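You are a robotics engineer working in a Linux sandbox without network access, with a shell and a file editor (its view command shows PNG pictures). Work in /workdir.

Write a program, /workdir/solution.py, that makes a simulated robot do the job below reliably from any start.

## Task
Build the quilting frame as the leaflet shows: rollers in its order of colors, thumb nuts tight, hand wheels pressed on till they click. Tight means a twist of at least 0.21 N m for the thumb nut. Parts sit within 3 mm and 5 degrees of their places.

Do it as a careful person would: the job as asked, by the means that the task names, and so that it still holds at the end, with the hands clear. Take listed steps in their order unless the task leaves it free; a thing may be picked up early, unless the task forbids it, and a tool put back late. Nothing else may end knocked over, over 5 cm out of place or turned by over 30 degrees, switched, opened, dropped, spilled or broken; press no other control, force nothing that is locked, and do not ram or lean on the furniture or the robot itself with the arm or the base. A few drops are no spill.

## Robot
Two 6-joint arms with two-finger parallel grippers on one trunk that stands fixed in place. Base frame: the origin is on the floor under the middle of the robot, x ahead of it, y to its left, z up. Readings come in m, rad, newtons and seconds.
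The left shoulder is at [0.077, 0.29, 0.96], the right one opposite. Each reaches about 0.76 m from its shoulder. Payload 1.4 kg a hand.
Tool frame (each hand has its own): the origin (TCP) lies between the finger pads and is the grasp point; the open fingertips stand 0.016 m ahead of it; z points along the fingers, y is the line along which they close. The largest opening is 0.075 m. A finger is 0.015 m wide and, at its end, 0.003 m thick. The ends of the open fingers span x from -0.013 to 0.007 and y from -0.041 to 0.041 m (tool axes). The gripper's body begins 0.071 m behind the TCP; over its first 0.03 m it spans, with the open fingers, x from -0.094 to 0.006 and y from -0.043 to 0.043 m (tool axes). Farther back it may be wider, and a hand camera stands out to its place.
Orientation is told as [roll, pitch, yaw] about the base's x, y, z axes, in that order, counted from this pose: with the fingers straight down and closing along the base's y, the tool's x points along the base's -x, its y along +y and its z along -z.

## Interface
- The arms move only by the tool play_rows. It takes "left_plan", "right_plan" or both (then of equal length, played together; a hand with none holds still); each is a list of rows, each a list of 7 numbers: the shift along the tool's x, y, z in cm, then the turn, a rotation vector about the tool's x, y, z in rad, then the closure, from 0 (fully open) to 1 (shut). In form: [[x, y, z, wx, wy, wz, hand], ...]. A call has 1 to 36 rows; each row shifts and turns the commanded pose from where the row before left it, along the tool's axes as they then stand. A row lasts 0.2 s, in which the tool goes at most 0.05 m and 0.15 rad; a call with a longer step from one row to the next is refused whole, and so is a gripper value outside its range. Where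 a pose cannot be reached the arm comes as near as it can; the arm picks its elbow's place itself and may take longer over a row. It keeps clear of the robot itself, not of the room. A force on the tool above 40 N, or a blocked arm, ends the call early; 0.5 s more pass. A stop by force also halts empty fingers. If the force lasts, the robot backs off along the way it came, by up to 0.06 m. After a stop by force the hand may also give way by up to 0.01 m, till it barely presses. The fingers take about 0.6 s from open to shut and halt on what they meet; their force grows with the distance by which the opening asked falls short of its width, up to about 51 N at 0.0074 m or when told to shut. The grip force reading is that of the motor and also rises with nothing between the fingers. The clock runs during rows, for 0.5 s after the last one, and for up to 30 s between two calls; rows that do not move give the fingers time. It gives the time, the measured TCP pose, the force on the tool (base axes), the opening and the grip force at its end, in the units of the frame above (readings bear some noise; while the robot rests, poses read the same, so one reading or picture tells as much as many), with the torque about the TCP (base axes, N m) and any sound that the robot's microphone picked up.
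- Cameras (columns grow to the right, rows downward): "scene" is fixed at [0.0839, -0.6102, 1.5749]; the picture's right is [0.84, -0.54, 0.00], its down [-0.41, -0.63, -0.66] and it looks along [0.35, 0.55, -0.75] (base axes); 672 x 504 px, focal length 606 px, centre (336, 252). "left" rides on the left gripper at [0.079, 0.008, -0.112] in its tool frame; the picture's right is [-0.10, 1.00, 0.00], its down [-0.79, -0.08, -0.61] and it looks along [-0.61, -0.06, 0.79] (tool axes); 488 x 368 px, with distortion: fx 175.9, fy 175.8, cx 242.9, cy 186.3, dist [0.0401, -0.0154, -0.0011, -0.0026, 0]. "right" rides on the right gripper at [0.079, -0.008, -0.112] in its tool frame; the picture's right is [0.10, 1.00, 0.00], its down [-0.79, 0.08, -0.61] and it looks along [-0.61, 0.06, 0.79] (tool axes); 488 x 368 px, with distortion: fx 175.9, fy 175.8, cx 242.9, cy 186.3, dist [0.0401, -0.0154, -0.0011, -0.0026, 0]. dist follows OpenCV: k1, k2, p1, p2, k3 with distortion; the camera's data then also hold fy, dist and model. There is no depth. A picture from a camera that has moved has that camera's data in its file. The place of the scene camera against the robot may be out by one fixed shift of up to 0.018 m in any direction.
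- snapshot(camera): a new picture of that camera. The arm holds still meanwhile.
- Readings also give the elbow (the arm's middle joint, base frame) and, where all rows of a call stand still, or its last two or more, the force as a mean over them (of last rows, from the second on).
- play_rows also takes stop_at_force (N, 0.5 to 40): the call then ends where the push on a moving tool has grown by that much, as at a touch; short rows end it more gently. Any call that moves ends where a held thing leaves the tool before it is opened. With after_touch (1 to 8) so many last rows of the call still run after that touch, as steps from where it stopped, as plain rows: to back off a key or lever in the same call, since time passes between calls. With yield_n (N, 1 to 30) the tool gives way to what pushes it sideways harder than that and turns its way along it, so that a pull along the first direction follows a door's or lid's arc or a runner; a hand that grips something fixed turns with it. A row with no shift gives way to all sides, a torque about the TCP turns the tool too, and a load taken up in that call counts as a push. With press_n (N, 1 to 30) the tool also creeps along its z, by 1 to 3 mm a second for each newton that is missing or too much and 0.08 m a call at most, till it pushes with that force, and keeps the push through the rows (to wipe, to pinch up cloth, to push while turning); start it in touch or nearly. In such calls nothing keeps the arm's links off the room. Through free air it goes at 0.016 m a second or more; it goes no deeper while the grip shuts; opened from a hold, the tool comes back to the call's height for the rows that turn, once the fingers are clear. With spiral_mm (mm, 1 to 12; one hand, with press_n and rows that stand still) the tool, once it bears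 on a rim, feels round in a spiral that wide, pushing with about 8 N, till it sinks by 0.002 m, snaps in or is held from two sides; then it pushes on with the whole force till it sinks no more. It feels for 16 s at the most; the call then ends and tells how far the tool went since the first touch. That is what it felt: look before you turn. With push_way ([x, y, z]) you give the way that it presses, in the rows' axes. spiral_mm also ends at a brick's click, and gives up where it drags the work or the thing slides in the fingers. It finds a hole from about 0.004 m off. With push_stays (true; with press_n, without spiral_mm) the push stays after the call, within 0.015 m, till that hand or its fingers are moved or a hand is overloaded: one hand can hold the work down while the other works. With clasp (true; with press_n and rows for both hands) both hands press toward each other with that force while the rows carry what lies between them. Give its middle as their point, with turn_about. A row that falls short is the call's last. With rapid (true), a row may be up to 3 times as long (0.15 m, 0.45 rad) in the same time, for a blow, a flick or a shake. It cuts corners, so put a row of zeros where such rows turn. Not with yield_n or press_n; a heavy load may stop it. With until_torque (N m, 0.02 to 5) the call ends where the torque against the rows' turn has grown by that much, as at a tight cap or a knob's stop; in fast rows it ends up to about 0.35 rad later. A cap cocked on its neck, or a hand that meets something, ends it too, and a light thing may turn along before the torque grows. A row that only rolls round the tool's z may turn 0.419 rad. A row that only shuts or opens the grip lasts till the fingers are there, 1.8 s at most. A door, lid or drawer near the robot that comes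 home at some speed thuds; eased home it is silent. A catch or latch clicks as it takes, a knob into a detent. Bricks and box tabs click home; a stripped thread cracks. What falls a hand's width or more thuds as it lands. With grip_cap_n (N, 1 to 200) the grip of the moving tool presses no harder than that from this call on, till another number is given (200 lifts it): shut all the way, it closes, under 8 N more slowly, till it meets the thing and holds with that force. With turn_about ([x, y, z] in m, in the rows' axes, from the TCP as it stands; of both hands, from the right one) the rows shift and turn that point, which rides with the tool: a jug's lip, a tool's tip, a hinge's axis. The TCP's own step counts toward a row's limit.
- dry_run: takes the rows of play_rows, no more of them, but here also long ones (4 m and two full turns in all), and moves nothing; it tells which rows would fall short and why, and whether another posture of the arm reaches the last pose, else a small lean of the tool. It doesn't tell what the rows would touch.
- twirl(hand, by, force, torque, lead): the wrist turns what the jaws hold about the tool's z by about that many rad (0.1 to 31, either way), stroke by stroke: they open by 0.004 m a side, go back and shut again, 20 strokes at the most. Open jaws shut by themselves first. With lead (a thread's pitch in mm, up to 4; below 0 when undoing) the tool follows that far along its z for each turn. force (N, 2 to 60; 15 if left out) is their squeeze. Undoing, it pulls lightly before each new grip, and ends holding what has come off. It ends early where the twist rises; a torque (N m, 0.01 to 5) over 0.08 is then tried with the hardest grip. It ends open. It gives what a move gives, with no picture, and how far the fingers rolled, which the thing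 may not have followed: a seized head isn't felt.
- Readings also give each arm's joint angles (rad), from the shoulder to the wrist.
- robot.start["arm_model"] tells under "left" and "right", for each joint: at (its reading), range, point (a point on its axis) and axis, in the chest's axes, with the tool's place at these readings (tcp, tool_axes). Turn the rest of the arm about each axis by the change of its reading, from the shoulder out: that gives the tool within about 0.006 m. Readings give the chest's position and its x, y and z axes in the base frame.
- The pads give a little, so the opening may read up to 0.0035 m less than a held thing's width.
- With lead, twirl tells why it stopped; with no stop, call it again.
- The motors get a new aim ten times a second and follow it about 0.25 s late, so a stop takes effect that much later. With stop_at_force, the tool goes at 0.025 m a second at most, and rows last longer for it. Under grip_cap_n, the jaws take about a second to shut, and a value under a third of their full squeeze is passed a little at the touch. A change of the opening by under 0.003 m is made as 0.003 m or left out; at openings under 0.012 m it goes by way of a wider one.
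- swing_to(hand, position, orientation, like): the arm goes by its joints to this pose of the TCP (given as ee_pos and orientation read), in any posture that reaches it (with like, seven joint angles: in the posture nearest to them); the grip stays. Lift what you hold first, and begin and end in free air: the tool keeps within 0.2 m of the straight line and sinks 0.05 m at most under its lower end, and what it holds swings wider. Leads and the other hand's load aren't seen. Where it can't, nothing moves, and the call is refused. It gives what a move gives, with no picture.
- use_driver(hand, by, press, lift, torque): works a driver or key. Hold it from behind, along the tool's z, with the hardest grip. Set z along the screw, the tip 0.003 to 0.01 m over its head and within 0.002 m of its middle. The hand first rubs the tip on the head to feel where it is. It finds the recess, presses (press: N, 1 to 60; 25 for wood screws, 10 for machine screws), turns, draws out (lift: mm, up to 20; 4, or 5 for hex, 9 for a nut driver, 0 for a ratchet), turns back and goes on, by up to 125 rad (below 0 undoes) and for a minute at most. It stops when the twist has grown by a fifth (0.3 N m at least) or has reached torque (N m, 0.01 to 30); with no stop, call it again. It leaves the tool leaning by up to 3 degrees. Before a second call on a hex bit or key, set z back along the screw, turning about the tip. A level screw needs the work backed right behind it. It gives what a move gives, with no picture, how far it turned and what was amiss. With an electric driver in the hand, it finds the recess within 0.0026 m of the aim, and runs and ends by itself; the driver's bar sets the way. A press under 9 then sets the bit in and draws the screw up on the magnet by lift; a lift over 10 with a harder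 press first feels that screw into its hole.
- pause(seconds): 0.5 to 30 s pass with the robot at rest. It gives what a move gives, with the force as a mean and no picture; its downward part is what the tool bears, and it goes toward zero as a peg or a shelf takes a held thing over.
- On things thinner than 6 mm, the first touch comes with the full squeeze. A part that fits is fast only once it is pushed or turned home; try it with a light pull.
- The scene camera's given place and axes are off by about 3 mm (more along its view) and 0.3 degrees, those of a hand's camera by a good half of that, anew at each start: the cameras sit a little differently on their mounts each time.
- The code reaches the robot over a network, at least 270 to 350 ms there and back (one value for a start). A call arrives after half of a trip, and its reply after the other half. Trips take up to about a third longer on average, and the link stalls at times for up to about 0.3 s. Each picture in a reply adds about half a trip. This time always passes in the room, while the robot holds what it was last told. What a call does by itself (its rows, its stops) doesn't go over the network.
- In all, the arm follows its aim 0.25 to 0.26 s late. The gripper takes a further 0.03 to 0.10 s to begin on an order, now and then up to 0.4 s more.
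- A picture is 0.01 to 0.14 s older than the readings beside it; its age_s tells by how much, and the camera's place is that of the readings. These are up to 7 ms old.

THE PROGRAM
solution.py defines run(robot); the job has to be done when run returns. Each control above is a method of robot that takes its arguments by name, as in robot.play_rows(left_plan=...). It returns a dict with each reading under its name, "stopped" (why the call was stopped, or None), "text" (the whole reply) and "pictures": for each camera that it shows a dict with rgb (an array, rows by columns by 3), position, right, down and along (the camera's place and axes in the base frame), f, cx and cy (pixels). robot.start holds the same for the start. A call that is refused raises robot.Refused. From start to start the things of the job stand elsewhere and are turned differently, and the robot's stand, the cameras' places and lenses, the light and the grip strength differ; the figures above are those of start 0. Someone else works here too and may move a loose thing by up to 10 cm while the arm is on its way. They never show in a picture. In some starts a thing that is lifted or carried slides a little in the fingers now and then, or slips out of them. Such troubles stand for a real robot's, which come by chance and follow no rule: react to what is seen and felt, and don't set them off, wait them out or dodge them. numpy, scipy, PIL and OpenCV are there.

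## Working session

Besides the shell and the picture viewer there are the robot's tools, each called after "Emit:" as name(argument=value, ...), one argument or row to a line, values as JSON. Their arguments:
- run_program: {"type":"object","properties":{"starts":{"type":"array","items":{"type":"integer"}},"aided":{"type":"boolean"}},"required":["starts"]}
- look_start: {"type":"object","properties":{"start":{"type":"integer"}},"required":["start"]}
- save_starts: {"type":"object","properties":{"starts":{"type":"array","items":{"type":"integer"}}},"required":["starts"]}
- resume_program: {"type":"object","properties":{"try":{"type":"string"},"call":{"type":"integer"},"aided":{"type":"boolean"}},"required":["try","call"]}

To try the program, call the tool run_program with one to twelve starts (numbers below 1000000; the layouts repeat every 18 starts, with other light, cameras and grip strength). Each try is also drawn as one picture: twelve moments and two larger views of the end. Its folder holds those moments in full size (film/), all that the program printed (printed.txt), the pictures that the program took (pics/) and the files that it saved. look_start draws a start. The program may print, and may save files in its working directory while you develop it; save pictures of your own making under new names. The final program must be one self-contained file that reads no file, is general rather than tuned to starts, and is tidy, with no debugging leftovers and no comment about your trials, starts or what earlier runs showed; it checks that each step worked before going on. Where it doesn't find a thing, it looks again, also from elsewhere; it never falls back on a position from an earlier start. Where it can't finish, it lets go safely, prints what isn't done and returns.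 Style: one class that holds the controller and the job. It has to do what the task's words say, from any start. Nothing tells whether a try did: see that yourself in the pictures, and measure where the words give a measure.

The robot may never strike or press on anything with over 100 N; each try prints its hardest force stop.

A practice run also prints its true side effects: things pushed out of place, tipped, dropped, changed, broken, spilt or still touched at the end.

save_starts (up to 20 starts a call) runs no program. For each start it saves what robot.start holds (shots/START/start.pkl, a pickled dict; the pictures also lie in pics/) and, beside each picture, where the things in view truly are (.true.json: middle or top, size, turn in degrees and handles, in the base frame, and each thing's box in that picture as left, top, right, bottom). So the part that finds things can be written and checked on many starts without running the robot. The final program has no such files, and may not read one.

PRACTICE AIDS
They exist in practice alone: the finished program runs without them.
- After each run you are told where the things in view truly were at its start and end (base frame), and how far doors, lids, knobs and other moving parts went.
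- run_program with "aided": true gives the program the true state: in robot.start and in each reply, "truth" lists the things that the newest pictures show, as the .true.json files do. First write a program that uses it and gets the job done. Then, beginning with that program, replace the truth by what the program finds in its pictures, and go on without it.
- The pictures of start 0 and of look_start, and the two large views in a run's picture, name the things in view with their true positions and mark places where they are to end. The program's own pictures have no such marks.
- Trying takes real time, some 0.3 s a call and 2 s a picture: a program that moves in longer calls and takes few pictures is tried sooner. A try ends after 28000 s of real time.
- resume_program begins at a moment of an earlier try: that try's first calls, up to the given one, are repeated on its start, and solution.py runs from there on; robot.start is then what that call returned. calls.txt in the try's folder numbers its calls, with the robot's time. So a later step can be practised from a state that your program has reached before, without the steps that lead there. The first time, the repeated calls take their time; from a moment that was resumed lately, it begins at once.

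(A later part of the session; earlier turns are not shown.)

```bash
cd /workdir && cat src/c_vision.py
```

```text
# ---------------------------------------------------------------- pictures

def tone(rgb):
    """Log brightness and two log color ratios; differences of it do not depend on exposure or cast."""
    r, g, b = np.moveaxis(np.log(np.asarray(rgb, np.float32) + 6), -1, 0)
    return np.stack([(r + g + b) * 0.133, (r - g) * 1.2, (r + g) / 2 - b], -1)


TONES, SCATTER = np.array([paint or np.full((2, 3), np.nan) for paint in PAINTS.values()], np.float32).swapaxes(0, 1)


def make_view(picture):
    axes = Rotation.from_matrix(np.c_[picture["right"], picture["down"], picture["along"]]).as_matrix()
    rgb = np.asarray(picture["rgb"], np.float32)
    return Bag(T=frame(axes, picture["position"]), rgb=rgb, tone=tone(cv2.GaussianBlur(rgb, (0, 0), 0.7)),
               focal=np.array([picture["f"], picture.get("fy", picture["f"])]), size=np.array(rgb.shape[1::-1]),
               middle=np.array([picture["cx"], picture["cy"]]) - 0.5, dist=picture.get("dist", np.zeros(5)))


def distort(view, m):
    x, y = m[..., 0], m[..., 1]
    k1, k2, p1, p2, k3 = view.dist
    r = x * x + y * y
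    gain = 1 + r * (k1 + r * (k2 + r * k3))
    return np.stack([x * gain + 2 * p1 * x * y + p2 * (r + 2 * x * x),
                     y * gain + 2 * p2 * x * y + p1 * (r + 2 * y * y)], -1)


def project(view, P):
    """The pixels of points; far outside the picture for points that the lens does not take in."""
    Q = apply(inv(view.T), P)
    m = Q[..., :2] / np.maximum(Q[..., 2:], 1e-6)
    outside = norm(m)[..., None] > 1.85
    return np.where(outside, -1e3, distort(view, np.where(outside, 0, m)) * view.focal + view.middle)


def rays(view, pixels):
    seen = (pixels - view.middle) / view.focal
    m = seen
    for _ in range(4):
        m = m + seen - distort(view, m)
    return unit(np.concatenate([m, np.ones_like(m[..., :1])], -1)) @ view.T[:3, :3].T


def in_picture(view, pixels, border=4):
    return np.all((pixels > border) & (pixels < view.size - 1 - border), -1)


def cast(eye, ways, bodies):
    """For each ray the depth, body, paint and normal of the first solid it meets; bodies are (pose, solids)."""
    depth, normal = np.full(len(ways), 9.0), np.zeros((len(ways), 3))
    body, paint = np.full(len(ways), -1), np.full(len(ways), PAINT["unknown"])
    for i, (T, solids) in enumerate(bodies):
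        origin, local = (eye - T[:3, 3]) @ T[:3, :3], ways @ T[:3, :3]
        for solid in solids:
            centre = solid.centre - origin
            along = local @ centre
            near = np.flatnonzero((centre @ centre - along ** 2 < solid.radius ** 2) & (along - solid.radius < depth))
            if not len(near):
                continue
            slope = local[near] @ solid.planes[:, :3].T + 1e-12
            cross = -(solid.planes[:, :3] @ origin + solid.planes[:, 3]) / slope
            entries = np.where(slope < 0, cross, -9)
            face, entry = entries.argmax(1), entries.max(1)
            hit = (entry < np.where(slope > 0, cross, 9).min(1)) & (entry > 0) & (entry < depth[near])
            near = near[hit]
            depth[near], body[near], paint[near] = entry[hit], i, solid.paint
            normal[near] = solid.planes[face[hit], :3] @ T[:3, :3].T
    return depth, body, paint, normal


def outline(solid, eye):
    """Samples of a solid's edges and of its silhouette as seen from the eye."""
    if solid.lathe is None:
        return solid.lines
    T, profile = solid.lathe
    z, r, _, dz, dr, _, length = np.tile(profile, (2, 1)).T
    e = apply(inv(T), eye)
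    cosine = (r - dr / dz * (z - e[2])) / max(np.hypot(e[0], e[1]), 1e-9)
    a = np.arctan2(e[1], e[0]) + np.repeat([1, -1], len(profile)) * np.arccos(np.clip(cosine, -1, 1))
    place = np.c_[r * np.cos(a), r * np.sin(a), z]
    way = unit(np.cross(np.c_[np.cos(a), np.sin(a), -dr / dz], place - e))
    return np.vstack([solid.lines, np.c_[apply(T, place), way @ T[:3, :3].T, length][np.abs(cosine) < 1]])


def sample_outline(view, T, solids, most):
    """A body's outline, thinned out evenly in the picture: point, normal in the picture and weight."""
    lines = np.vstack([outline(solid, apply(inv(T), view.T[:3, 3])) for solid in solids])
    P = apply(T, lines[:, :3])
    pixels = project(view, P)
    way = (project(view, P + 1e-4 * lines[:, 3:6] @ T[:3, :3].T) - pixels) / 1e-4
    length = np.minimum(norm(way) * lines[:, 6], 6) * in_picture(view, pixels)
    pitch = max(2, length.sum() / most)
    keep = np.diff(np.floor(np.r_[0, length.cumsum()] / pitch)) > 0
    return np.c_[lines[:, :3], P, unit(way)[:, ::-1] * (1, -1), np.full(len(P), min(pitch / 3, 1.5))][keep]


def visible_edges(view, bodies, count, most=500):
    """The edge samples that the picture should show of the first bodies, with the change of tone across each."""
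    samples = [sample_outline(view, T, solids, most) for T, solids in bodies[:count]]
    owner = np.repeat(np.arange(count), [len(rows) for rows in samples])
    local, P, across, weight = np.split(np.vstack(samples), [3, 6, 8], axis=1)
    probes = project(view, P) + np.array([-2.2, -0.5, 0.5, 2.2])[:, None, None] * across
    depth, body, paint, normal = (a.reshape(4, len(P), *a.shape[1:])
                                  for a in cast(view.T[:3, 3], rays(view, probes).reshape(-1, 3), bodies))

    def alike(a, b):
        smooth = (np.sum(normal[a] * normal[b], 1) > 0.5) | np.isin(paint[a], (PAINT["steel"], PAINT["unknown"]))
        return (paint[a] == paint[b]) & smooth

    far = norm(P - view.T[:3, 3])
    play = MM + 3 * far / view.focal[0]
    own = ((body[1:3] == owner) & (np.abs(depth[1:3] - far) < play)).any(0) & (depth[1:3].min(0) > far - play)
    change = TONES[paint[2]] - TONES[paint[1]]
    change[:, 0] += 0.22 * (normal[2, :, 2].clip(0) - normal[1, :, 2].clip(0))
    weight = weight[:, 0] * np.where(alike(0, 1) & alike(2, 3), 1, 0.3) * np.where(paint[1] == paint[2], 0.4, 1)
    edges = Bag(owner=owner, local=local, across=across, change=np.nan_to_num(change), weight=weight)
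    return subset(edges, own & ~alike(1, 2) & ~(paint == PAINT["robot"]).any(0))


def subset(edges, keep):
    return Bag(**{key: value[keep] for key, value in vars(edges).items()})


def profiles(image, edges, offsets):
    """The picture along each edge's normal."""
    grid = (edges.pixels[:, None] + offsets[:, None] * edges.across[:, None]).astype(np.float32)
    side = (edges.across[:, None, ::-1] * (0.7, -0.7)).astype(np.float32)
    return sum(cv2.remap(image, grid + k * side, None, cv2.INTER_CUBIC, borderMode=cv2.BORDER_REPLICATE)
               for k in (-1, 1)) / 2


def likeness(view, edges, offsets):
    """From 0 to 1: how well the picture shows each edge's change of tone at these evenly spaced offsets."""
    n = int(round(1 / (offsets[1] - offsets[0])))
    wide = profiles(view.tone, edges, offsets[0] - 1 + np.arange(len(offsets) + 2 * n) / n)
    step = wide[:, 2 * n:] - wide[:, :-2 * n]
    size, expected = norm(step), norm(edges.change)[:, None]
    along = np.einsum("ijk,ik->ij", step, unit(edges.change)).clip(0)
    strength = np.where(expected > 0.08, along ** 3 / (size ** 2 + 1e-9), 0.7 * size)
    return strength ** 2 / (strength ** 2 + (0.3 * expected).clip(0.07, 0.25) ** 2)


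def locate(view, edges, reach):
    """The offset in pixels of the nearest fitting edge from each sample, and how much to trust it."""
    offsets = np.arange(-reach - 0.5, reach + 0.51, 0.25)
    wide = profiles(view.rgb, edges, offsets[0] - 0.75 + np.arange(len(offsets) + 6) / 4)
    slope, like = norm(wide[:, 6:] - wide[:, :-6]), likeness(view, edges, offsets)
    peak = (slope[:, 1:-1] >= slope[:, :-2]) & (slope[:, 1:-1] > slope[:, 2:])
    merit = peak * (like * np.sqrt(slope) * np.exp(-(offsets / reach) ** 2))[:, 1:-1]
    i, j = np.arange(len(slope)), merit.argmax(1) + 1
    a, b, c = slope[i, j - 1], slope[i, j], slope[i, j + 1]
    offset = offsets[j] + 0.25 * np.clip(0.5 * (a - c) / np.minimum(a - 2 * b + c, -1e-6), -1, 1)
    return offset, (merit.max(1) > 0) * like[i, j] * b * b / (b * b + 100)


def place_edges(view, edges, poses):
    """Sets the samples' pixels for these poses of their bodies, and how a twist of its body moves each."""
    P = apply(poses[edges.owner], edges.local[:, None])[:, 0]
    edges.pixels = project(view, P)
    moved = project(view, P + 1e-5 * np.eye(3)[:, None]) - edges.pixels
    push = np.sum(moved * edges.across, -1).T.clip(-0.2, 0.2) / 1e-5
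    edges.lever = np.c_[push, np.cross(P, push)]


def search(view, edges, effect, rng, rounds=7, count=500):
    """The mix of modes, in standard deviations, that best lays the edges on the picture (cross-entropy search)."""
    reach = min(60, np.ceil(3 * np.sqrt(np.mean(np.sum(effect ** 2, 1))) + 2))
    offsets = np.arange(-reach, reach + 0.1, 0.5)
    like = likeness(view, edges, offsets).astype(np.float32)
    like[:, [0, -1]] = 0
    modes = effect.shape[1]
    mean, best, width = np.zeros(modes), np.zeros(modes), np.eye(modes)
    starts = np.arange(len(effect)) * len(offsets)
    for _ in range(rounds):
        blur = max(0.6, 0.6 * np.sqrt(np.average(np.sum((effect @ width) ** 2, 1), weights=edges.weight)))
        soft = cv2.GaussianBlur(like, (2 * int(3 * blur) + 1, 1), blur).ravel()
        tries = np.vstack([best, mean + rng.standard_normal((count, modes)) @ width.T])
        cells = (2 * (tries @ effect.T + reach) + 0.5).clip(0, len(offsets) - 1).astype(int)
        merit = soft[starts + cells] @ edges.weight
        top = tries[np.argsort(0.003 * merit.max() * np.sum(tries ** 2, 1) - merit)[:count // 14]]
        best, mean = top[0], top.mean(0)
        width = np.linalg.cholesky(1.2 * np.atleast_2d(np.cov(top.T)) + 0.03 * width @ width.T)
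    return mean


def plane_pixels(view, T, xs, ys):
    """The pixels of a grid in the xy plane of T."""
    grid = np.stack([*np.meshgrid(xs, ys, indexing="ij"), np.zeros((len(xs), len(ys)))], -1)
    return project(view, apply(T, grid)).astype(np.float32)


def paint_shares(view):
    """For each paint, how much each pixel looks like it; the bluest wide patch before the robot is the table."""
    pixels = plane_pixels(view, shift(0, 0, TABLE), np.arange(0.1, 0.9, 0.008), np.arange(-0.8, 0.8, 0.008))
    columns, rows = pixels[in_picture(view, pixels)].astype(int).T
    tones = view.tone[rows, columns][view.cover[rows, columns] <= TABLE + MM]
    warmth, levels = tones[:, 1] + tones[:, 2], np.arange(-0.45, 0.25, 0.01)
    counts = (np.abs(warmth - levels[:, None]) < 0.03).sum(1)
    if counts.max() < 20:
        return np.zeros((len(PAINTS),) + view.cover.shape, np.uint8)
    level = levels[np.argmax(counts > 0.3 * counts.max())] + 0.03
    relative = view.tone - np.median(tones[np.abs(warmth - level) < 0.06], 0)
    fits = np.nan_to_num([(1 + np.sum(((relative - mean) / sigma) ** 2, -1) / 6) ** -4
                          for mean, sigma in zip(TONES, SCATTER)])
    fits[[PAINT["zinc"], PAINT["white"]]] = fits[PAINT["zinc"]] + fits[PAINT["white"]]
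    return np.uint8(255 * fits / (fits.sum(0) - fits[PAINT["zinc"]] + 0.02))


def plan_view(views, paint, planes, xs, ys):
    """A map of how much the paint shows in all of the planes at once, and how well each cell is seen."""
    total, weights = np.zeros((2, len(xs), len(ys)), np.float32)
    for view in views:
        share, weight = 1, 1 / norm(view.T[:3, 3] - apply(planes[0], (xs.mean(), ys.mean(), 0))) * view.focal[0] / 500
        for T in planes:
            pixels = plane_pixels(view, T, xs, ys)
            cover = cv2.remap(view.cover, pixels, None, cv2.INTER_NEAREST, borderValue=9)
            weight = weight * (cover <= T[2, 3] + MM / 4 + T[2, 0] * xs[:, None] + T[2, 1] * ys)
            share = np.minimum(share, cv2.remap(view.shares[paint], pixels, None, cv2.INTER_LINEAR) / np.float32(255))
        total, weights = total + weight * share, weights + weight
    return (total / (weights + 1e-6)).astype(np.float32), weights


def stencil(corners, cell):
    """A kernel that gives the mean inside the corners' outline less the mean of a band around it."""
    half = int(np.abs(corners[:, :2]).max() / cell) + 6
    inside = np.zeros((2 * half + 1,) * 2, np.uint8)
    polygon = cv2.convexHull(np.rint((corners[:, 1::-1] / cell + half) * 16).astype(np.int32))
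    cv2.fillConvexPoly(inside, polygon, 1, shift=4)
    band = cv2.dilate(inside, cv2.getStructuringElement(cv2.MORPH_ELLIPSE, (9, 9))) - inside
    return (inside / inside.sum() - 0.7 * band / band.sum()).astype(np.float32)
```

```bash
cd /workdir && cat src/d_reach.py src/e_belief.py
```

```text
# ---------------------------------------------------------------- grasps and free space

def grasps(width, height, ahead, places=(0,), flips=(0,), tilts=(0, 55), within=np.eye(4), widest=STROKE, sink=0):
    """Tool poses in a thing's frame: the fingers cross its middle plane at the height and reach ahead beyond that.

    They open no wider than widest, and go down by sink at the last, onto what the thing lies on.
    """
    return [(within @ pointing((x, 0, height(tilt)), flip, tilt) @ shift(0, 0, ahead - FINGERTIP),
             width, widest, sink, 0.25 * min(tilt ** 2, 1) + 4 * abs(x) + 100 * sink)
            for x, flip, tilt in itertools.product(places, flips, np.arange(tilts[0], tilts[1] + 1, 5) * DEG)]


def low_grasps(width, floor, ahead, **more):
    """Grasps whose lowest corner stays at the floor height."""
    return grasps(width, lambda tilt: floor + ahead * np.cos(tilt) + 0.007 * abs(np.sin(tilt)), ahead, **more)


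def grasp_table(rows):
    fields = [("pose", float, (4, 4))] + [(name, float) for name in ("width", "widest", "sink", "cost")]
    return np.array(rows, fields).view(np.recarray)


def make_grasps():
    """For each part its usual grasps, and those with the further ones that take it when it has fallen over."""
    either = dict(flips=(0, np.pi))
    usual = {
        "cheek": grasps(0.02, lambda tilt: 0.036, 0.012, places=(-0.03, 0, 0.03)),
        "rail": low_grasps(0.02, 0.003, 0.006, places=(-0.04, -0.02, 0, 0.02, 0.04), tilts=(0, 45)),
        "washer": grasps(0.022, lambda tilt: 0.001, 0.005),
        "nut": low_grasps(0.0266, 0.0035, 0.006),
        "wheel": low_grasps(0.0306, 0.003, 0.005, tilts=(-30, 55)),
    }
    for tilt in range(0, 51, 10):
        corner = shift(max(0.007 * np.cos(tilt * DEG) - MM / np.tan(max(tilt, 1) * DEG), 0), 0, 0)
        usual["washer"] += low_grasps(0.022, 0.002, 0, tilts=(tilt, tilt), within=corner, sink=0.004)
    for color in COLORS:
        usual[color] = grasps(0.025, lambda tilt: 0, 0.006, places=(-0.04, -0.02, 0, 0.02, 0.04), tilts=(0, 45), **either)
    further = {
        "cheek": low_grasps(CHEEK_HEIGHT, 0.003, 0.006, places=both(0.029), tilts=(0, 45), **either,
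                            within=inv(LIES["cheek"][1]) @ shift(0, -CHEEK_HEIGHT / 2, 0)),
        "rail": low_grasps(RAIL_HEIGHT, 0.0115, 0.004, places=(-0.03, 0, 0.03), tilts=(0, 25), **either,
                           within=inv(LIES["rail"][1]) @ shift(0, -RAIL_HEIGHT / 2, 0)),
    }
    for x in both(0.029):
        tooth = shift(x, 0, 0) @ turn(Z, 90 * DEG)
        further["cheek"] += low_grasps(0.0448, 0.0445, 0.004, tilts=(-50, 80), within=tooth, widest=0.0535)
    for kind, width in (("nut", 0.0266), ("wheel", 0.0306)):
        further[kind] = [row for within in (np.eye(4), inv(LIES[kind][-1]))
                         for row in low_grasps(width, 0.003, 0.005, tilts=(-90, 90), within=within)]
    return ({kind: grasp_table(rows) for kind, rows in usual.items()},
            {kind: grasp_table(rows + further.get(kind, [])) for kind, rows in usual.items()})


def jaws_for(grasp, spare):
    return np.minimum(grasp.width + 2 * spare, grasp.widest)


FINGERTIP = 0.016
GRASPS, ALL_GRASPS = make_grasps()
BACKING = grasp_table(grasps(0, lambda tilt: 0, 0, tilts=(-30, 45)))
TWINS = {"cheek": turn(Z, np.array([0, np.pi])), "rail": turn(Z, np.array([0, np.pi])),
         **dict.fromkeys(ROUND, turn(Z, np.arange(0, 360, 10) * DEG)),
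         **dict.fromkeys(COLORS, turn(X, np.arange(-50, 51, 10) * DEG))}
# How a fallen part may be laid down besides upright: its roll as it is let go, and the roll at which it comes to rest.
DROPS = {"cheek": [(90, 90)], "rail": [(45, 0), (90, 90)], **dict.fromkeys(("nut", "wheel"), [(20, 0), (90, 90), (105, 90)])}


def padded(solids, step, margin):
    """Surface points, each with the distance that it likes to keep from other things."""
    points = skin(solids, step)
    return np.c_[points, np.full(len(points), margin)]


FINGER_SKINS = {side: np.vstack([padded(solids[:1], 0.005, 0.005), padded(solids[1:], 0.011, 0.009)])
                for side, solids in FINGERS.items()}
HAND_SKIN = np.vstack([padded(PALM, 0.013, 0.012), padded(LENS, 0.008, 0.01)])
TIP_CORNERS = np.array(list(itertools.product((-0.006, 0.007), both(0.003), [FINGERTIP])))
HAND_CORNERS = np.vstack([PALM[0].corners, LENS[0].corners])
LIMB_SKINS = {i: padded(solids, 0.035, 0.025) for i, solids in LIMBS.items()}
ELBOW_ROOM = np.array([0.2, 0.2, 0.35, 0.15, 0.2, 0.15])


def clearance(points, bodies, most=0.04):
    """The distance of each point from the table's plane and the nearest body; never overrated."""
    distance = np.minimum(points[:, 2] - TABLE, most)
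    low = np.flatnonzero(points[:, 2] < TABLE + 0.15)
    for T, solids in bodies:
        corners = apply(T, np.vstack([solid.corners for solid in solids]))
        first, last = corners.min(0) - most, corners.max(0) + most
        near = low if last[2] < TABLE + 0.15 else np.arange(len(points))
        for k in (Y, X, Z):
            near = near[np.abs(points[near, k] - (first[k] + last[k]) / 2) < (last[k] - first[k]) / 2]
        local = apply(inv(T), points[near])
        for solid in solids:
            close = norm(local - solid.centre) < solid.radius + most
            depth = (local[close] @ solid.planes[:, :3].T + solid.planes[:, 3]).max(1)
            distance[near[close]] = np.minimum(distance[near[close]], depth)
    return distance


def room(root, angles, opening, bodies, load=np.zeros((0, 4)), extra=0):
    """For each posture, the least distance of arm and load from the bodies, as a share of the distance liked."""
    frames = links(root, angles)
    parts = [(frames[-1], np.vstack([HAND_SKIN, load]))] + [(frames[i], points) for i, points in LIMB_SKINS.items()]
    for side, points in FINGER_SKINS.items():
        parts.append((frames[-1].copy(), points))
        parts[-1][0][:, :3, 3] += side / 2 * np.reshape(opening, (-1, 1)) * frames[-1][:, :3, Y]
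    points = np.concatenate([apply(T, part[:, :3]) for T, part in parts], 1)
    liked = np.concatenate([part[:, 3] for _, part in parts]) + extra
    return (clearance(points.reshape(-1, 3), bodies).reshape(len(angles), -1) / liked).min(1)


def limits(arm):
    """The readings between which both the joints themselves and their readings stay in range."""
    return JOINT_LOW - np.minimum(arm.joints.T, 0), JOINT_HIGH - np.maximum(arm.joints.T, 0)


def comfort(arm, angles):
    """How far the postures keep from the joints' limits, as a share of what is liked."""
    low, high = limits(arm)
    return (np.minimum(angles - low, high - angles) / ELBOW_ROOM).min(-1)


def levers(root, angles, point, force, torque=0):
    """The torque that each joint gives for a force at a point and a torque, for one posture or many."""
    return np.stack([np.sum((np.cross(point - F[..., :3, 3], force) + torque) * F[..., :3, k], -1)
                     for F, k in zip(links(root, angles), JOINT_AXES)], -1)


def longest_run(good):
    """The length and first index of the longest run of true values round a circle."""
    lengths = [np.argmin(np.r_[np.roll(good, -i), False]) for i in range(len(good))]
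    return max(lengths), int(np.argmax(lengths))


HOVER, LOW_HOVER = 0.07, 0.035
GRASP_GAP, RELEASE_GAP, TURNING_GAP = 0.007, 0.005, 0.016
UP, RIGHT = np.array([0.0, 0, 1]), np.array([0.0, -1, 0])


# ---------------------------------------------------------------- the job

INVENTORY = ({"base": 1}, {"leaflet": 1, "orange": 1, "blue": 1, "cheek": 2, "rail": 2},
             {"cradle": 1, "white": 1, "strip": 1, "wheel": 3, "nut": 4, "washer": 4})
PARTS = ("base", "cheek", *COLORS, "rail", "washer", "nut", "wheel")
HOLDERS = {"washer": ("strip", (0.11, 0.008), [shift(x, 0, RIB_TOP) for x in (-0.081, -0.027, 0.027, 0.081)]),
           "white": ("cradle", (0.03, 0.07), [shift(0, y, CRADLE_AXIS) for y in SLOTS])}
CHEEK_TOP = BOARD_TOP + CHEEK_HEIGHT
RAIL_TOP = CHEEK_TOP + RAIL_HEIGHT
AXLE_HEIGHT = CHEEK_TOP - NOTCH_DEPTH + JOURNAL
STUDS = list(itertools.product((STUD_X, -STUD_X), (STUD_Y, -STUD_Y)))
THREAD, PITCH, TIGHT = 0.006, 0.001, 0.21
BORE = 0.014


def fitting(kind, seat, entry, steps, short=0, way=UP):
    """A part's seat on the base and the poses that lead there.

    The part meets the frame at the distance entry along the way, and is let go short of the seat. Each step is that
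    distance, a shift to the left (all in mm) and a roll in degrees that lifts the part's left end.
    """
    def pose(out, aside=0, roll=0):
        return nudge(seat, np.r_[(out * way - aside * RIGHT) * MM, roll * DEG, 0, 0])

    first = np.atleast_1d(steps[0])
    return Bag(kind=kind, seat=seat, way=way, goal=pose(short), rest=pose(short * (kind == "nut")),
               entry=entry * MM, rise=(entry - short + 20) * MM * way,
               approach=[pose(first[0] + out, *first[1:]) for out in (15, 7, 3)],
               steps=[pose(*np.atleast_1d(step)) for step in steps], thing=None, done=False)


def make_stages(colors):
    """The leaflet's steps; those of one stage are done with the frame at one stand.

    A roller dips its left end between the cheeks and slides up to the left one, so that its right end clears too.
    A rail leans outward on its studs to pass the ends of the rollers.
    """
    cheeks = [fitting("cheek", shift(0, y, BOARD_TOP), 87, [92, 89, 86, 83, 79, 70, 50, 30, 12, 4, -1])
              for y in (STUD_Y, -STUD_Y)]
    rollers = [fitting(color, shift(x, 0, AXLE_HEIGHT) @ turn(Z, 90 * DEG), 18,
                       [(26, -3, -3), (22, -3, -3), (18, -3, -3), (14, -3, -3), (14, 3, -3), (10, 3, -2), (5, 0, -1), (1, -1), (-1, -1)])
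               for color, x in zip(colors, NOTCHES)]
    rails = [fitting("rail", shift(0, side * STUD_Y, CHEEK_TOP), 32,
                     [37, 34, 31, 28, 24, *((out, 4.5 * side) for out in (14, 7, 2, -1.5)), -1.5]) for side in (1, -1)]
    washers = [fitting("washer", shift(x, y, RAIL_TOP), 18, [23, 20, 17, 14, 11, 8], short=8) for x, y in STUDS]
    nuts = [fitting("nut", shift(x, y, RAIL_TOP + WASHER_HEIGHT), 16, [21, 18, 15, 12, 8, 4], short=6) for x, y in STUDS]
    wheels = [fitting("wheel", shift(x, LONG_END + BORE, AXLE_HEIGHT) @ turn(X, 90 * DEG), 14, [18, 15, 13, 10, 7, 3], way=RIGHT)
              for x in NOTCHES[::-1]]
    return [cheeks, rollers, rails + washers, nuts[::2], nuts[1::2], wheels]


# ---------------------------------------------------------------- the builder

SLACK = spread(0.7, 0.15)
RESTING = np.array([1, 1, 0.02, 0.02, 0.02, 1])


class Trouble(Exception):
    """A step did not work out."""


class NoWay(Trouble):
    """There is no free path to a pose."""


class Builder:
    def __init__(self, robot):
        self.robot = robot
        self.reply = robot.start
        self.rng = np.random.default_rng(0)
        self.cov = np.zeros((0, 0))
        self.nodes, self.things = [], []
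        self.table = self.base = self.home = None
        self.stages, self.heard, self.halt = [], "", ""
        self.scene = self.add_node(make_view(robot.start["pictures"]["scene"]).T, None, spread(11, 0.3))
        self.arms = {name: self.add_arm(name) for name in ARMS}
        self.untaught = self.remember()

    # ------------------------------------------------------------ what is believed to be where

    def add_node(self, T, parent, sigma, **more):
        """A pose that the filter estimates, given in the frame of its parent."""
        n = len(self.cov)
        self.cov = np.pad(self.cov, (0, 6))
        self.cov[n:, n:] = np.diag(sigma ** 2)
        self.nodes.append(Bag(T=T, parent=parent, at=slice(n, n + 6), arm=None))
        vars(self.nodes[-1]).update(more)
        return self.nodes[-1]

    def add_arm(self, name):
        """The chain from an arm's foot to its camera; the joints' node holds their offsets in place of a pose."""
        arm = Bag(name=name, foot=shift(*self.reply["chest position"]) @ SHOULDER[name], play=np.zeros(6), held=None)
        reading = self.reading(arm)
        arm.angles = arm.seen_at = posture(arm.foot, reading)
        arm.command, arm.bias, arm.trips, arm.opening, arm.closure = reading, np.zeros(6), 0, STROKE, 0.0
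        arm.way_out = arm.grasp = None
        arm.mount = inv(reading) @ make_view(self.reply["pictures"][name]).T
        arm.root = self.add_node(arm.foot, None, spread((9, 5, 5), 0.8))
        arm.joints = self.add_node(np.zeros(6), arm.root, np.array([0.7, 1, 0.7, 2.6, 1.5, 1.2]) * DEG, arm=arm)
        arm.tool = self.add_node(np.eye(4), arm.joints, SLACK)
        arm.lens = self.add_node(arm.mount, arm.tool, spread((1.6, 1.3, 2), 0.2))
        return arm

    def add_thing(self, kind, T, sigma):
        self.things.append(self.add_node(T, None, sigma, kind=kind, lost=True, seat=None))
        return self.things[-1]

    def all_of(self, *kinds):
        return [thing for thing in self.things if thing.kind in kinds]

    def present(self):
        """The things whose places are known."""
        return [thing for thing in self.things if not (thing.lost or thing.parent is self.base and self.base.lost)]

    def reading(self, arm):
        R = Rotation.from_euler("xyz", self.reply[arm.name + "_orientation"]).as_matrix()
        return frame(R, self.reply[arm.name + "_ee_pos"]) @ DOWN

    def bend(self, arm, angles):
        """What the joints truly stand at, less what they read."""
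        return arm.joints.T + arm.play + droop(arm.foot, angles)

    def chain(self, node):
        """A node's pose in the world, and the twist that each entry of the filter's state gives it."""
        if node is None:
            return np.eye(4), np.zeros((6, len(self.cov)))
        above, effect = self.chain(node.parent)
        if node.arm:
            *joints, T = links(above, node.arm.angles + self.bend(node.arm, node.arm.angles))
            axes = np.array([F[:3, k] for F, k in zip(joints, JOINT_AXES)])
            effect[:, node.at] = np.c_[np.cross([F[:3, 3] for F in joints], axes), axes].T
        else:
            T, R = above @ node.T, above[:3, :3]
            effect[:, node.at] = np.block([[R, np.cross(T[:3, 3], R.T).T], [0 * R, R]])
        return T, effect

    def pose(self, node):
        if node is None:
            return np.eye(4)
        if node.arm:
            return links(self.pose(node.parent), node.arm.angles + self.bend(node.arm, node.arm.angles))[-1]
        return self.pose(node.parent) @ node.T

    def loosen(self, node, sigma):
        """Adds doubt to a pose, along its parent's axes."""
        self.cov[node.at, node.at] += np.diag(sigma ** 2)

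    def attach(self, node, parent, sigma, T=None):
        """Hands a thing to a new parent, where it is or at the world pose T, and forgets how well that was known."""
        node.T = inv(self.pose(parent)) @ (self.pose(node) if T is None else T)
        node.parent = parent
        self.cov[node.at] = self.cov[:, node.at] = 0
        self.loosen(node, sigma)

    def correct(self, before, change):
        for node, T in zip(self.nodes, before):
            node.T = T + change[node.at] if node.arm else nudge(T, change[node.at])

    def remember(self):
        return [node.T for node in self.nodes], self.cov.copy()

    def restore(self, poses, cov):
        self.correct(poses, np.zeros(len(cov)))
        self.cov = cov

    def forget_slack(self, arm):
        """The arm's local error fades as it moves away from where the last picture measured it."""
        kept = np.exp(-norm(arm.angles - arm.seen_at) / 0.5)
        arm.tool.T = nudge(np.eye(4), kept * gap(arm.tool.T, np.eye(4)))
        self.cov[arm.tool.at] *= kept
        self.cov[:, arm.tool.at] *= kept
        self.loosen(arm.tool, SLACK * np.sqrt(1.3 - kept ** 2))
        arm.seen_at = arm.angles

    def robot_bodies(self, camera):
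        bodies = []
        for arm in self.arms.values():
            T = self.pose(arm.tool)
            bodies += [(T, PALM)] + [(T @ shift(0, side * arm.opening / 2, 0), FINGERS[side]) for side in FINGERS]
            if camera is not arm.lens:
                joints = links(arm.root.T, arm.angles + arm.joints.T)
                bodies += [(T, LENS)] + [(joints[i], solids) for i, solids in LIMBS.items()]
        return bodies

    def bodies_in(self, view, things):
        """All that a picture may show, these things first."""
        view.T = self.pose(view.camera)
        others = [thing for thing in self.things if not thing.lost and not any(thing is t for t in things)]
        bodies = [(self.pose(thing), SHAPES[thing.kind]) for thing in things + others]
        return bodies + self.robot_bodies(view.camera) + [(self.table.T, self.table.backdrop)]

    def edges_in(self, view, things):
        return visible_edges(view, self.bodies_in(view, things), len(things))

    def painted(self, view, thing):
        """The share of the pixels where a thing should be that show its paint, not that behind it; a half if few tell."""
        bodies = self.bodies_in(view, [thing])
        corners = project(view, apply(bodies[0][0], SKINS[thing.kind]))
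        low, high = np.clip([corners.min(0) - 10, corners.max(0) + 10], 0, view.size - 1).astype(int)
        columns, rows = np.mgrid[low[0]:high[0] + 1, low[1]:high[1] + 1].reshape(2, -1)
        ways, tones = rays(view, np.c_[columns, rows]), view.tone[rows, columns]
        (_, body, paint, _), (_, _, behind, _) = (cast(view.T[:3, 3], ways, bodies[first:]) for first in (0, 1))
        own, other = ((tones - TONES[paints]) * (0.5, 1, 1) for paints in (paint, behind))
        tint = np.median(np.vstack([other[(body != 0) & np.isfinite(other[:, 0])], np.zeros(3)]), 0)
        telling = (body == 0) & (norm(own - other) > 0.2)
        return (np.sum(norm(own - tint)[telling] < norm(other - tint)[telling]) + 10) / (telling.sum() + 20)

    def linearize(self, view, things, edges):
        """Places the edges; returns the twist against the camera that the state gives each thing."""
        view.T, moved = self.chain(view.camera)
        poses, effects = zip(*map(self.chain, things))
        place_edges(view, edges, np.array(poses))
        return np.vstack([effect - moved for effect in effects])

    def fit(self, view, things, least):
        """Lays the things' outlines on the picture and, if they match well enough, takes the result in."""
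        before, change = [node.T for node in self.nodes], np.zeros(len(self.cov))
        edges = self.edges_in(view, things)
        for thing in things:
            thing.shown = thing.match = thing.ends = 0
        for scale in (1, 0.3, 0, 0, 0):
            if edges.weight.sum() < 4:
                self.correct(before, 0 * change)
                return False
            effect = self.linearize(view, things, edges)
            lever = np.zeros((len(edges.owner), len(things), 6))
            lever[np.arange(len(lever)), edges.owner] = edges.lever
            lever = lever.reshape(len(lever), -1)
            link = self.cov @ effect.T
            prior = effect @ link
            if scale:
                sizes, modes = np.linalg.eig(prior @ (lever.T * edges.weight) @ lever / edges.weight.sum())
                order = [i for i in np.argsort(-sizes.real)[:7] if sizes[i].real * scale ** 2 > 0.25]
                if not order or sizes[order[0]].real * scale ** 2 < 0.8:
                    continue
                pull = (lever.T * edges.weight) @ lever @ modes[:, order].real
                moves = scale * link @ pull / np.sqrt(np.sum(pull * (prior @ pull), 0))
                change = change + moves @ search(view, edges, lever @ effect @ moves, self.rng)
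                self.correct(before, change)
                edges = self.edges_in(view, things)
                continue
            offset, trust = locate(view, edges, 2)
            aim, rest = offset + lever @ effect @ change, offset
            for width in (1, 0.5, 0.4):
                weight = edges.weight * trust / (1 + (rest / width) ** 2) ** 2 / 0.6 ** 2
                info = (lever.T * weight) @ lever
                gain = link @ np.linalg.inv(np.eye(len(info)) + info @ prior)
                change = gain @ (lever.T * weight) @ aim
                rest = aim - lever @ effect @ change
            self.correct(before, change)
        good = edges.weight * np.minimum(2 * trust, 1) / (1 + (rest / 0.8) ** 4)
        for i, thing in enumerate(things):
            thing.shown = edges.weight[edges.owner == i].sum()
            thing.match = good[edges.owner == i].sum() / max(thing.shown, 1e-9)
            ends = (edges.owner == i) & (np.abs(edges.local[:, 0]) > 0.107)
            thing.ends = np.sum(good[ends] - 0.5 * edges.weight[ends])
        getattr(view, 'edges', []).append((edges, rest))  # DEV
        if good.sum() < least * edges.weight.sum():
            self.correct(before, 0 * change)
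            return False
        self.cov = self.cov - gain @ info @ link.T
        self.cov = (self.cov + self.cov.T) / 2
        return True

    def doubt(self, thing):
        """How far off, roughly, the ends of a thing may be against its parent."""
        return np.sqrt(np.diag(self.cov)[thing.at] @ np.repeat([1, SIZES[thing.kind] ** 2], 3))

    def absorb(self, view, least):
        """Fits the well-known things together, which settles the camera, and then each doubtful one."""
        view.edges = []  # DEV
        things = sorted(self.present(), key=lambda thing: -SIZES[thing.kind])
        sure = [thing for thing in things if self.doubt(thing) < 3 * MM]
        for thing in sure:
            self.loosen(thing, spread(0.06, 0.02) * RESTING)
        doubtful = [thing for thing in things if not any(thing is t for t in sure)]
        if sure:
            self.fit(view, sure, least)
        for thing in doubtful:
            self.fit(view, [thing], 0.45)
        view.T = self.pose(view.camera)
```

```bash
cd /workdir && cat src/f_motion.py src/g_finding.py
```

```text
    # ------------------------------------------------------------ moving the arms

    def set_angles(self, arm, reading):
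        angles = posture(arm.foot, reading)
        arm.play = np.clip(arm.play - (angles - arm.angles), -BACKLASH, BACKLASH)
        arm.angles = angles

    def note(self, reply):
        """Takes in the readings of a reply; after a stop or a pose out of reach, the command is near the reading."""
        self.reply, self.heard = reply, self.heard + str(reply.get("heard", ""))
        self.halt = reply["stopped"] or next((key for key in reply if "hand out of reach" in key), "")
        for arm in self.arms.values():
            reading = self.reading(arm)
            self.set_angles(arm, reading)
            arm.opening = reply[arm.name + "_opening"]
            if self.halt:
                arm.command, arm.trips = reading, 0

    def angles_for(self, arm, T, straightest=-np.pi):
        """What the joints must read for the tool to truly stand at these poses."""
        true = posture(arm.root.T, T @ inv(arm.tool.T), straightest)
        return true - self.bend(arm, true)

    def play(self, courses, pace=0.04, still=0, **options):
        """Runs arms together through equally many postures; a course is (arm, postures) or has closures too."""
        ways = [[arm.command, *links(arm.foot, np.asarray(postures))[-1]] for arm, postures, *_ in courses]
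        limits = (pace, (0.42 if options.get("rapid") else 0.14) * min(1, pace / 0.02))
        sizes = [[norm(gap(B, A).reshape(2, 3)) / limits for A, B in zip(way, way[1:])] for way in ways]
        counts = np.ceil(np.max(sizes, (0, 2))).clip(1).astype(int)
        plans = {}
        for (arm, postures, *closures), way in zip(courses, ways):
            closures = closures[0] if closures else [arm.closure] * len(postures)
            poses = np.concatenate([[way[0]]] + [between(A, B, n) for A, B, n in zip(way, way[1:], counts)])
            steps = inv(poses[:-1]) @ poses[1:]
            turns = Rotation.from_matrix(steps[:, :3, :3]).as_rotvec()
            rows = np.c_[100 * steps[:, :3, 3], turns, np.repeat(closures, counts)].tolist()
            arm.command, arm.closure = way[-1], float(closures[-1])
            plans[arm.name + "_plan"] = rows + [[0.0] * 6 + [arm.closure]] * still
        for first in range(0, counts.sum() + still, 36):
            self.note(self.robot.play_rows(**{key: rows[first:first + 36] for key, rows in plans.items()}, **options))
            if self.halt:
                return False
        return True

    def steer(self, arm, T, learning=0.1):
        """One slow step to the pose, commanded ahead by what the joints' friction holds back.

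        The sticky wrist joints are left alone where they are nearly right; the others make up for them.
        Of what the step misses, the share called learning is added to later commands.
        """
        start, point = arm.angles, self.reading(arm)[:3, 3]
        need = self.angles_for(arm, T) - start
        moves = np.array([levers(arm.foot, start, point, way) for way in np.eye(3)])
        idle = need[3:] * (np.abs(need[3:]) < 0.006)
        need += np.r_[np.linalg.solve(moves[:, :3], moves[:, 3:] @ idle), -idle]
        share = np.clip(np.abs(need) / 0.004, 0, 1)
        lead = np.clip(posture(arm.foot, arm.command) - start - arm.bias, -FRICTION, FRICTION)
        lead += share * (np.sign(need) * FRICTION - lead)
        if not self.play([(arm, [start + need + lead + arm.bias])], pace=0.002, still=2):
            raise Trouble(f"the {arm.name} hand did not get through: {self.halt}")
        arm.bias = np.clip(arm.bias + learning * share * (start + need - arm.angles), -0.02, 0.02)

    def straight(self, moves, pace):
        """The courses that take each arm's tool along a straight line to its pose."""
        count = int(max(norm(gap(T, self.pose(arm.tool))[:3]) for arm, T in moves) / pace) + 1
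        ways = [(arm, self.angles_for(arm, between(self.pose(arm.tool), T, count), -1.03)) for arm, T in moves]
        return [(arm, (way + arm.bias).clip(*limits(arm))) for arm, way in ways]

    def glide(self, arm, T, pace=0.02):
        self.run_free(self.straight([(arm, T)], pace), 1.2 * pace)

    def strain(self, arm, point, force, torque=0):
        """How far the joints must be commanded ahead for the hand to exert a force at a point, and a torque."""
        return levers(arm.root.T, arm.angles + self.bend(arm, arm.angles), point, force, torque) / STIFFNESS

    def relax(self, arms):
        """Takes the strain off the arms: they are told to be where they are."""
        self.play([(arm, [arm.angles]) for arm in arms], pace=0.012, still=1)

    def set_jaws(self, openings, **options):
        """Opens or shuts each hand to its width and waits for the fingers."""
        self.play([(arm, [posture(arm.foot, arm.command)], [np.clip(1 - width / STROKE, 0, 1)])
                   for arm, width in openings], still=2, **options)

    def obstacles(self, without=(), arms=()):
        skipped = [*without, *(arm.held for arm in self.arms.values())]
        bodies = [(self.pose(t), SHAPES[t.kind]) for t in self.present() if not any(t is s for s in skipped)]
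        bodies += [(self.table.T, self.table.fence), (np.eye(4), TRUNK)]
        for arm in arms:
            joints = links(arm.root.T, arm.angles + arm.joints.T)
            bodies += [(joints[-1], PALM + LENS)] + [(joints[i], solids) for i, solids in LIMBS.items()]
        return bodies

    def other(self, arm):
        return self.arms[ARMS[arm.name == ARMS[0]]]

    def load(self, arm):
        """The surface of what the arm holds, in the tool's frame."""
        if arm.held is None:
            return np.zeros((0, 4))
        points = apply(arm.held.T, SKINS[arm.held.kind])
        return np.c_[points, np.full(len(points), 0.008)]

    def route(self, arm, T, opening):
        """Postures from here to the pose: the plain swing of the joints, lifted and drawn in as far as needed."""
        start, end = arm.angles + self.bend(arm, arm.angles), posture(arm.root.T, T @ inv(arm.tool.T))
        plain = links(arm.root.T, np.linspace(start, end, 12))[-1]
        length = norm(np.diff(plain[:, :3, 3], axis=0)).sum() + 0.2 * np.abs(end - start).max()
        count = int(length / 0.03) + 2
        plain = links(arm.root.T, np.linspace(start, end, count))[-1]
        inward = unit((arm.root.T[:3, 3] - plain[:, :3, 3]) * (1, 1, 0))
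        ease = np.sin(np.linspace(0, np.pi, count))[:, None] ** 0.7
        bodies, load, best = self.obstacles(arms=[self.other(arm)]), self.load(arm), (-9, None)
        low, high = limits(arm) + arm.joints.T + [[0.02], [-0.02]]
        for level, drawn in ((0, 0), (0.15, 0), (0.19, 0), (0.19, 0.05), (0.23, 0.05), (0.23, 0.12), (0.28, 0.16)):
            middle = plain.copy()
            middle[:, 2, 3] = np.maximum(middle[:, 2, 3], TABLE + level)
            middle[:, :3, 3] += drawn * ease * inward
            rise, sink = (int(abs(middle[i, 2, 3] - plain[i, 2, 3]) / 0.03) + 1 for i in (0, -1))
            way = np.concatenate([[plain[0]], between(plain[0], middle[0], rise), middle[1:],
                                  between(middle[-1], plain[-1], sink)])
            way = posture(arm.root.T, way, min(start[2], end[2], -0.85)).clip(low, high)
            way = way[np.r_[True, norm(np.diff(way, axis=0)) > 1e-4]]
            fine = (np.repeat(way, 2, 0)[1:] + np.repeat(way, 2, 0)[:-1]) / 2
            free = room(arm.root.T, fine, opening, bodies, load, extra=0.008)
            gone = np.r_[0, norm(np.diff(links(arm.root.T, fine)[-1][:, :3, 3], axis=0)).cumsum()] / 0.2
            wanted = np.minimum(np.minimum(free[0] + gone, free[-1] + gone[-1] - gone) - 0.05, 1)
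            merit = min(1, 1 + np.min((free - wanted) / wanted.clip(0.3)))
            best = max(best, (merit - 0.3 * level - 0.3 * drawn, way), key=lambda option: option[0])
            if merit == 1:
                break
        if best[0] < 0.3:
            raise NoWay(f"the {arm.name} arm finds no free way")
        return best[1] - self.bend(arm, best[1])

    def run_free(self, courses, pace):
        """Runs courses through free air; where the arms then come to rest tells what they are commanded to."""
        rests = []
        for arm, postures, *_ in courses:
            rests.append(arm.angles)
            for angles in postures:
                rests[-1] = np.clip(rests[-1], angles - FRICTION, angles + FRICTION)
        if not self.play(courses, pace, still=3):
            raise Trouble(f"an arm did not get through: {self.halt}")
        for (arm, *_), rest in zip(courses, rests):
            arm.trips, arm.bias = arm.trips + 1, np.zeros(6)
            drift = gap(self.reading(arm), links(arm.foot, rest)[-1])
            arm.command = nudge(arm.command, drift * (1 if norm(drift[:3]) > 0.008 else max(1 / arm.trips, 0.2)))

    def travel(self, arm, T, opening=None):
        """Goes through free space to the pose, the fingers meanwhile taking the opening."""
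        closure = arm.closure if opening is None else np.clip(1 - opening / STROKE, 0, 1)
        way = self.route(arm, T, max(arm.opening, opening or 0))
        arm.way_out = None
        self.run_free([(arm, way, [arm.closure] * (len(way) // 2) + [closure] * (len(way) - len(way) // 2))], 0.045)

    def withdraw(self, arms):
        """Draws the hands straight back out of the work, the way they came."""
        moves = [(arm, shift(*arm.way_out) @ self.pose(arm.tool)) for arm in arms if arm.way_out is not None]
        for _ in range(2):
            if any(norm(gap(T, self.pose(arm.tool))[:3]) > 0.009 for arm, T in moves):
                self.run_free(self.straight(moves, 0.015), 0.018)
        for arm in arms:
            arm.way_out = None

    def parking(self, arm):
        """The pose in which a hand is out of the way, in front of its shoulder."""
        return pointing((*arm.foot[:2, 3] + 0.22 * self.table.T[:2, X], TABLE + 0.24), heading(self.table.T), 15 * DEG)

    def park(self, arm):
        if norm(gap(self.parking(arm), self.pose(arm.tool))[:3]) > 0.03:
            self.travel(arm, self.parking(arm))

    def snap(self, arm=None):
        """A picture from an arm's camera or the fixed one, with the robot's state when it was taken."""
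        name = arm.name if arm else "scene"
        view = make_view(self.robot.snapshot(camera=name)["pictures"][name])
        if arm:
            self.set_angles(arm, view.T @ inv(arm.mount))
        view.arm, view.camera = arm, arm.lens if arm else self.scene
        view.state = [(a.angles, a.play, a.opening) for a in self.arms.values()]
        view.T, view.shares = self.pose(view.camera), None
        return view

    @contextmanager
    def as_in(self, view):
        """For a while, the arms count as standing where they stood when the picture was taken."""
        def swap(states):
            before = [(arm.angles, arm.play, arm.opening) for arm in self.arms.values()]
            for arm, state in zip(self.arms.values(), states):
                arm.angles, arm.play, arm.opening = state
            return before

        now = swap(view.state)
        try:
            yield
        finally:
            swap(now)

    def study(self, view, least=0.35):
        with self.as_in(view):
            if view.arm:
                self.forget_slack(view.arm)
            self.absorb(view, least)
        return view

    def look(self, arm=None):
        return self.study(self.snap(arm))

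    # ------------------------------------------------------------ finding things

    def prepare(self, view):
        """Notes for each pixel the height of the nearest known body, and which paint it shows."""
        with self.as_in(view):
            view.T = self.pose(view.camera)
            known = [(self.pose(t), SHAPES[t.kind]) for t in self.present()]
            bodies = known + self.robot_bodies(view.camera)
        grid = np.stack(np.meshgrid(*(np.arange(1.5, n, 4) for n in view.size)), -1)
        ways = rays(view, grid.reshape(-1, 2))
        depth, body, _, _ = cast(view.T[:3, 3], ways, bodies)
        height = np.where(body >= len(known), 9, np.where(body < 0, 0, view.T[2, 3] + depth * ways[:, 2]))
        height = height.reshape(grid.shape[:2]).astype(np.float32)
        view.cover = cv2.dilate(cv2.resize(height, view.size.tolist(), interpolation=cv2.INTER_NEAREST), np.ones((3, 3)))
        if view.shares is None:
            view.shares = paint_shares(view)

    def find_table(self, views):
        """The table's frame lies on its top, square to the edge that faces the robot, and over the robot's middle."""
        xs, ys = np.arange(-0.1, 1, 0.004), np.arange(-1, 1, 0.004)
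        for view in views:
            self.prepare(view)
        share, seen = plan_view(views, PAINT["table"], [shift(0, 0, TABLE)], xs, ys)
        slope = np.stack(np.gradient(cv2.GaussianBlur(share, (0, 0), 1)), -1)
        rows, columns = np.nonzero(cv2.erode(np.uint8(seen > 0), np.ones((7, 7))) & (norm(slope) > 0.05))
        edges, nears = [], np.arange(0.15, 0.55, 0.002)
        for angle in np.arange(-75, 75, 0.25) * DEG:
            way = turn(Z, angle)[:2, X]
            votes = np.histogram(way @ (xs[rows], ys[columns]), nears, weights=slope[rows, columns] @ way)[0]
            votes = np.convolve(votes, (1, 2, 3, 3, 3, 2, 1), "same")
            edges.append((votes.max(), angle, nears[votes.argmax()] + MM))
        votes, angle, near = max(edges)
        self.say("TABLE", round(votes), angle / DEG, near)  # DEV
        if votes < 30:
            raise Trouble("the table is not in view")
        beyond = box((near + 0.32, 1), (-0.4, 0.3), (0, 0.3), "unknown")
        self.table = Bag(T=turn(Z, angle) @ shift(0, 0, TABLE), near=near,
                         backdrop=[box((near, near + 0.5), both(1), (-0.03, 0), "table")],
                         fence=[box((-0.4, near), (0.44, 1), (-0.5, 0.32), "unknown"), beyond])

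    def view_of(self, point, yaw=None, distance=0.3):
        """A picture of a place from above, by the free hand that gets there best; without a yaw, from any side."""
        yaw = self.rng.uniform(-1, 1) if yaw is None else yaw
        offers = []
        for arm in self.arms.values():
            swing = np.arctan2(*(point - arm.foot[:3, 3])[1::-1])
            options = list(itertools.product(np.arange(-60, 61, 15) * DEG, np.arange(0, 50, 10) * DEG))
            poses = np.array([pointing(point, swing + a, tilt) @ shift(0.28 * distance - 0.079, 0, 0.112 - 0.96 * distance)
                              for a, tilt in options])
            angles = posture(arm.root.T, poses)
            free = room(arm.root.T, angles, STROKE, self.obstacles(), self.load(arm), extra=0.02)
            merit = np.minimum(np.minimum(comfort(arm, angles - arm.joints.T), free), 1) - 0.2 * (arm.held is not None)
            offers += [(m - 0.3 * tilt - 0.2 * abs(a - yaw) - 0.3 * norm(point - arm.foot[:3, 3]), arm, T)
                       for m, (a, tilt), T in zip(merit, options, poses) if m > 0.5]
        for _, arm, T in sorted(offers, key=lambda offer: -offer[0])[:12:3]:
            self.park(self.other(arm))
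            with suppress(NoWay):
                self.travel(arm, T, None if arm.held else STROKE)
                return self.snap(arm)
        return self.snap()

    def sweep(self, yaws):
        """Pictures all along the table."""
        views = [self.view_of(apply(self.table.T, (self.table.near + 0.19, y, 0)), yaw)
                 for y, yaw in zip(np.linspace(-0.38, 0.42, len(yaws)), yaws)]
        return views + [self.snap()]

    def propose(self, kind, rest, views, count, area):
        """The likeliest poses of a thing that rests this way, by where its paints show in the plan view."""
        cell = 0.002 if SIZES[kind] < 0.05 else 0.003
        xs, ys = np.arange(self.table.near - 0.04, self.table.near + 0.5, cell), np.arange(-0.56, 0.66, cell)
        marks = []
        for solid in MARKS[kind]:
            corners = apply(rest, solid.corners)
            low, high = corners[:, 2].min(), corners[:, 2].max()
            planes = [self.table.T @ shift(0, 0, low + part * (high - low)) for part in (0.3, 0.8)]
            share, seen = plan_view(views, solid.paint, planes, xs, ys)
            marks.append((corners, np.where(seen > 0, share, 0.15).astype(np.float32)))
        round_ = SIZES[kind] < 0.05 and abs(rest[2, 2]) > 0.9
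        span = (-9, 10) if kind == "leaflet" else (0, 1 if round_ else 360 if len(marks) > 1 or abs(rest[2, 2]) < 0.9 else 180)
        yaws = np.arange(*span, 3 if SIZES[kind] > 0.05 else 20) * DEG
        best, best_yaw = np.full((2, len(xs), len(ys)), -1.0)
        for yaw in yaws:
            merit = np.mean([cv2.filter2D(share, -1, stencil(apply(turn(Z, yaw), corners), cell))
                             for corners, share in marks], 0)
            best_yaw[merit > best], best = yaw, np.maximum(best, merit)
        grid, poses = np.stack(np.meshgrid(xs, ys, indexing="ij"), -1), []
        if area:
            within = inv(area[0]) @ self.table.T
            best[np.any(np.abs(grid @ within[:2, :2].T + within[:2, 3]) > area[1], -1)] = -1
        while len(poses) < count and best.max() > (0.35 * poses[0][0] if poses else 0.05):
            at = np.unravel_index(best.argmax(), best.shape)
            poses.append((best[at], self.table.T @ shift(*grid[at], 0) @ turn(Z, best_yaw[at]) @ rest))
            along, across = np.moveaxis((grid - grid[at]) @ turn(Z, best_yaw[at])[:2, :2], -1, 0)
            best[(np.abs(along) < 0.012 + 0.7 * SIZES[kind]) & (np.abs(across) < 0.02)] = -1
        return poses

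    def richest(self, views, things):
        """The pictures, those first that show most of the things."""
        def shown(view):
            with self.as_in(view):
                return self.edges_in(view, things).weight.sum()
        return sorted(views, key=shown, reverse=True)

    def try_place(self, thing, T, views, free=RESTING):
        """Fits the thing near a pose in the pictures that show it best; gives the match, and changes nothing."""
        before = self.remember()
        self.attach(thing, None, ROUGH[thing.kind] * free, T)
        trial = Bag(good=0, shown=0, ends=0)
        for view in self.richest(views, [thing])[:3]:
            with self.as_in(view):
                self.fit(view, [thing], 0.35)
            trial.good += thing.match * thing.shown
            trial.shown += thing.shown
            trial.ends += thing.ends
        trial.T, trial.match = thing.T, trial.good / (trial.shown + 8)
        self.restore(*before)
        return trial

    def could_rest(self, kind, T, without=()):
        """Whether something bears a thing at this pose, and it sticks in nothing."""
        points, bodies = apply(T, SKINS[kind]), self.obstacles(without)[:-2] + [(self.table.T, self.table.backdrop)]
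        core = 0.6 * points + 0.4 * points.mean(0)
        borne = not self.stages or clearance(points, bodies).min() < 0.0055
        return borne and np.mean(clearance(core, bodies) < -0.0025) < 0.1

    def find(self, things, views, rests, hints=(), free=RESTING):
        """Looks for lost things of one kind in the pictures; a roller lies the way round that its ends fit better."""
        kind = things[0].kind
        for view in views:
            self.prepare(view)
        offers, taken = [], [self.pose(thing) for thing in self.all_of(kind) if not thing.lost]
        proposals = [pair for rest, area in rests for pair in self.propose(kind, rest, views, len(things) + 1, area)]
        for merit, T in sorted(proposals, key=lambda pair: -pair[0])[:10] + [(0.2, T) for T in hints]:
            twins = [T, T @ turn(Z, np.pi)] if kind in COLORS else [T]
            trials = sorted((self.try_place(things[0], twin, views, free) for twin in twins), key=lambda trial: -trial.ends)
            trials[0].merit = trials[0].match + 0.5 * merit
            offers.append(trials[0])
        offers.sort(key=lambda offer: -offer.merit)
        self.offers = offers  # DEV
        for offer in offers:
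            lost = [thing for thing in things if thing.lost]
            apart = all(norm(apply(inv(T), offer.T[:3, 3]) / (SIZES[kind], 0.015, 1)) > 1 for T in taken)
            likely = offer.match > 0.38 and offer.merit > 0.58
            if lost and apart and likely and (kind not in PARTS or self.could_rest(kind, offer.T)):
                self.attach(lost[0], None, 0.4 * ROUGH[kind] * free, offer.T)
                lost[0].lost, lost[0].origin = False, offer.T
                taken.append(offer.T)

    def find_cradle(self, cradle, views):
        """The cradle lies under the rollers."""
        rollers = [thing for thing in self.things if thing.kind in COLORS and not thing.lost]
        trials = [self.try_place(cradle, roller.T @ shift(0, y, -CRADLE_AXIS), views)
                  for roller in rollers[:1] for y in SLOTS]
        best = max(trials, key=lambda trial: trial.match, default=None)
        if best and best.match > 0.35:
            self.attach(cradle, None, spread(1.5, 1) * RESTING, best.T)
            cradle.lost = False

    def calibrate(self, views):
        """Learns the errors of arms and cameras afresh from the things found so far."""
        poses, cov = self.untaught
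        self.restore(poses, np.pad(cov, (0, len(self.cov) - len(cov))))
        for k in (X, Y):
            together = [node.at.start + k for node in [self.scene] + [arm.root for arm in self.arms.values()]]
            self.cov[np.ix_(together, together)] += 0.008 ** 2
        found = [thing for thing in self.things if not thing.lost]
        for thing in found:
            self.loosen(thing, spread(1.5, 0.5) * RESTING)
        for view in self.richest(views, found):
            self.study(view, least=0.55)
```

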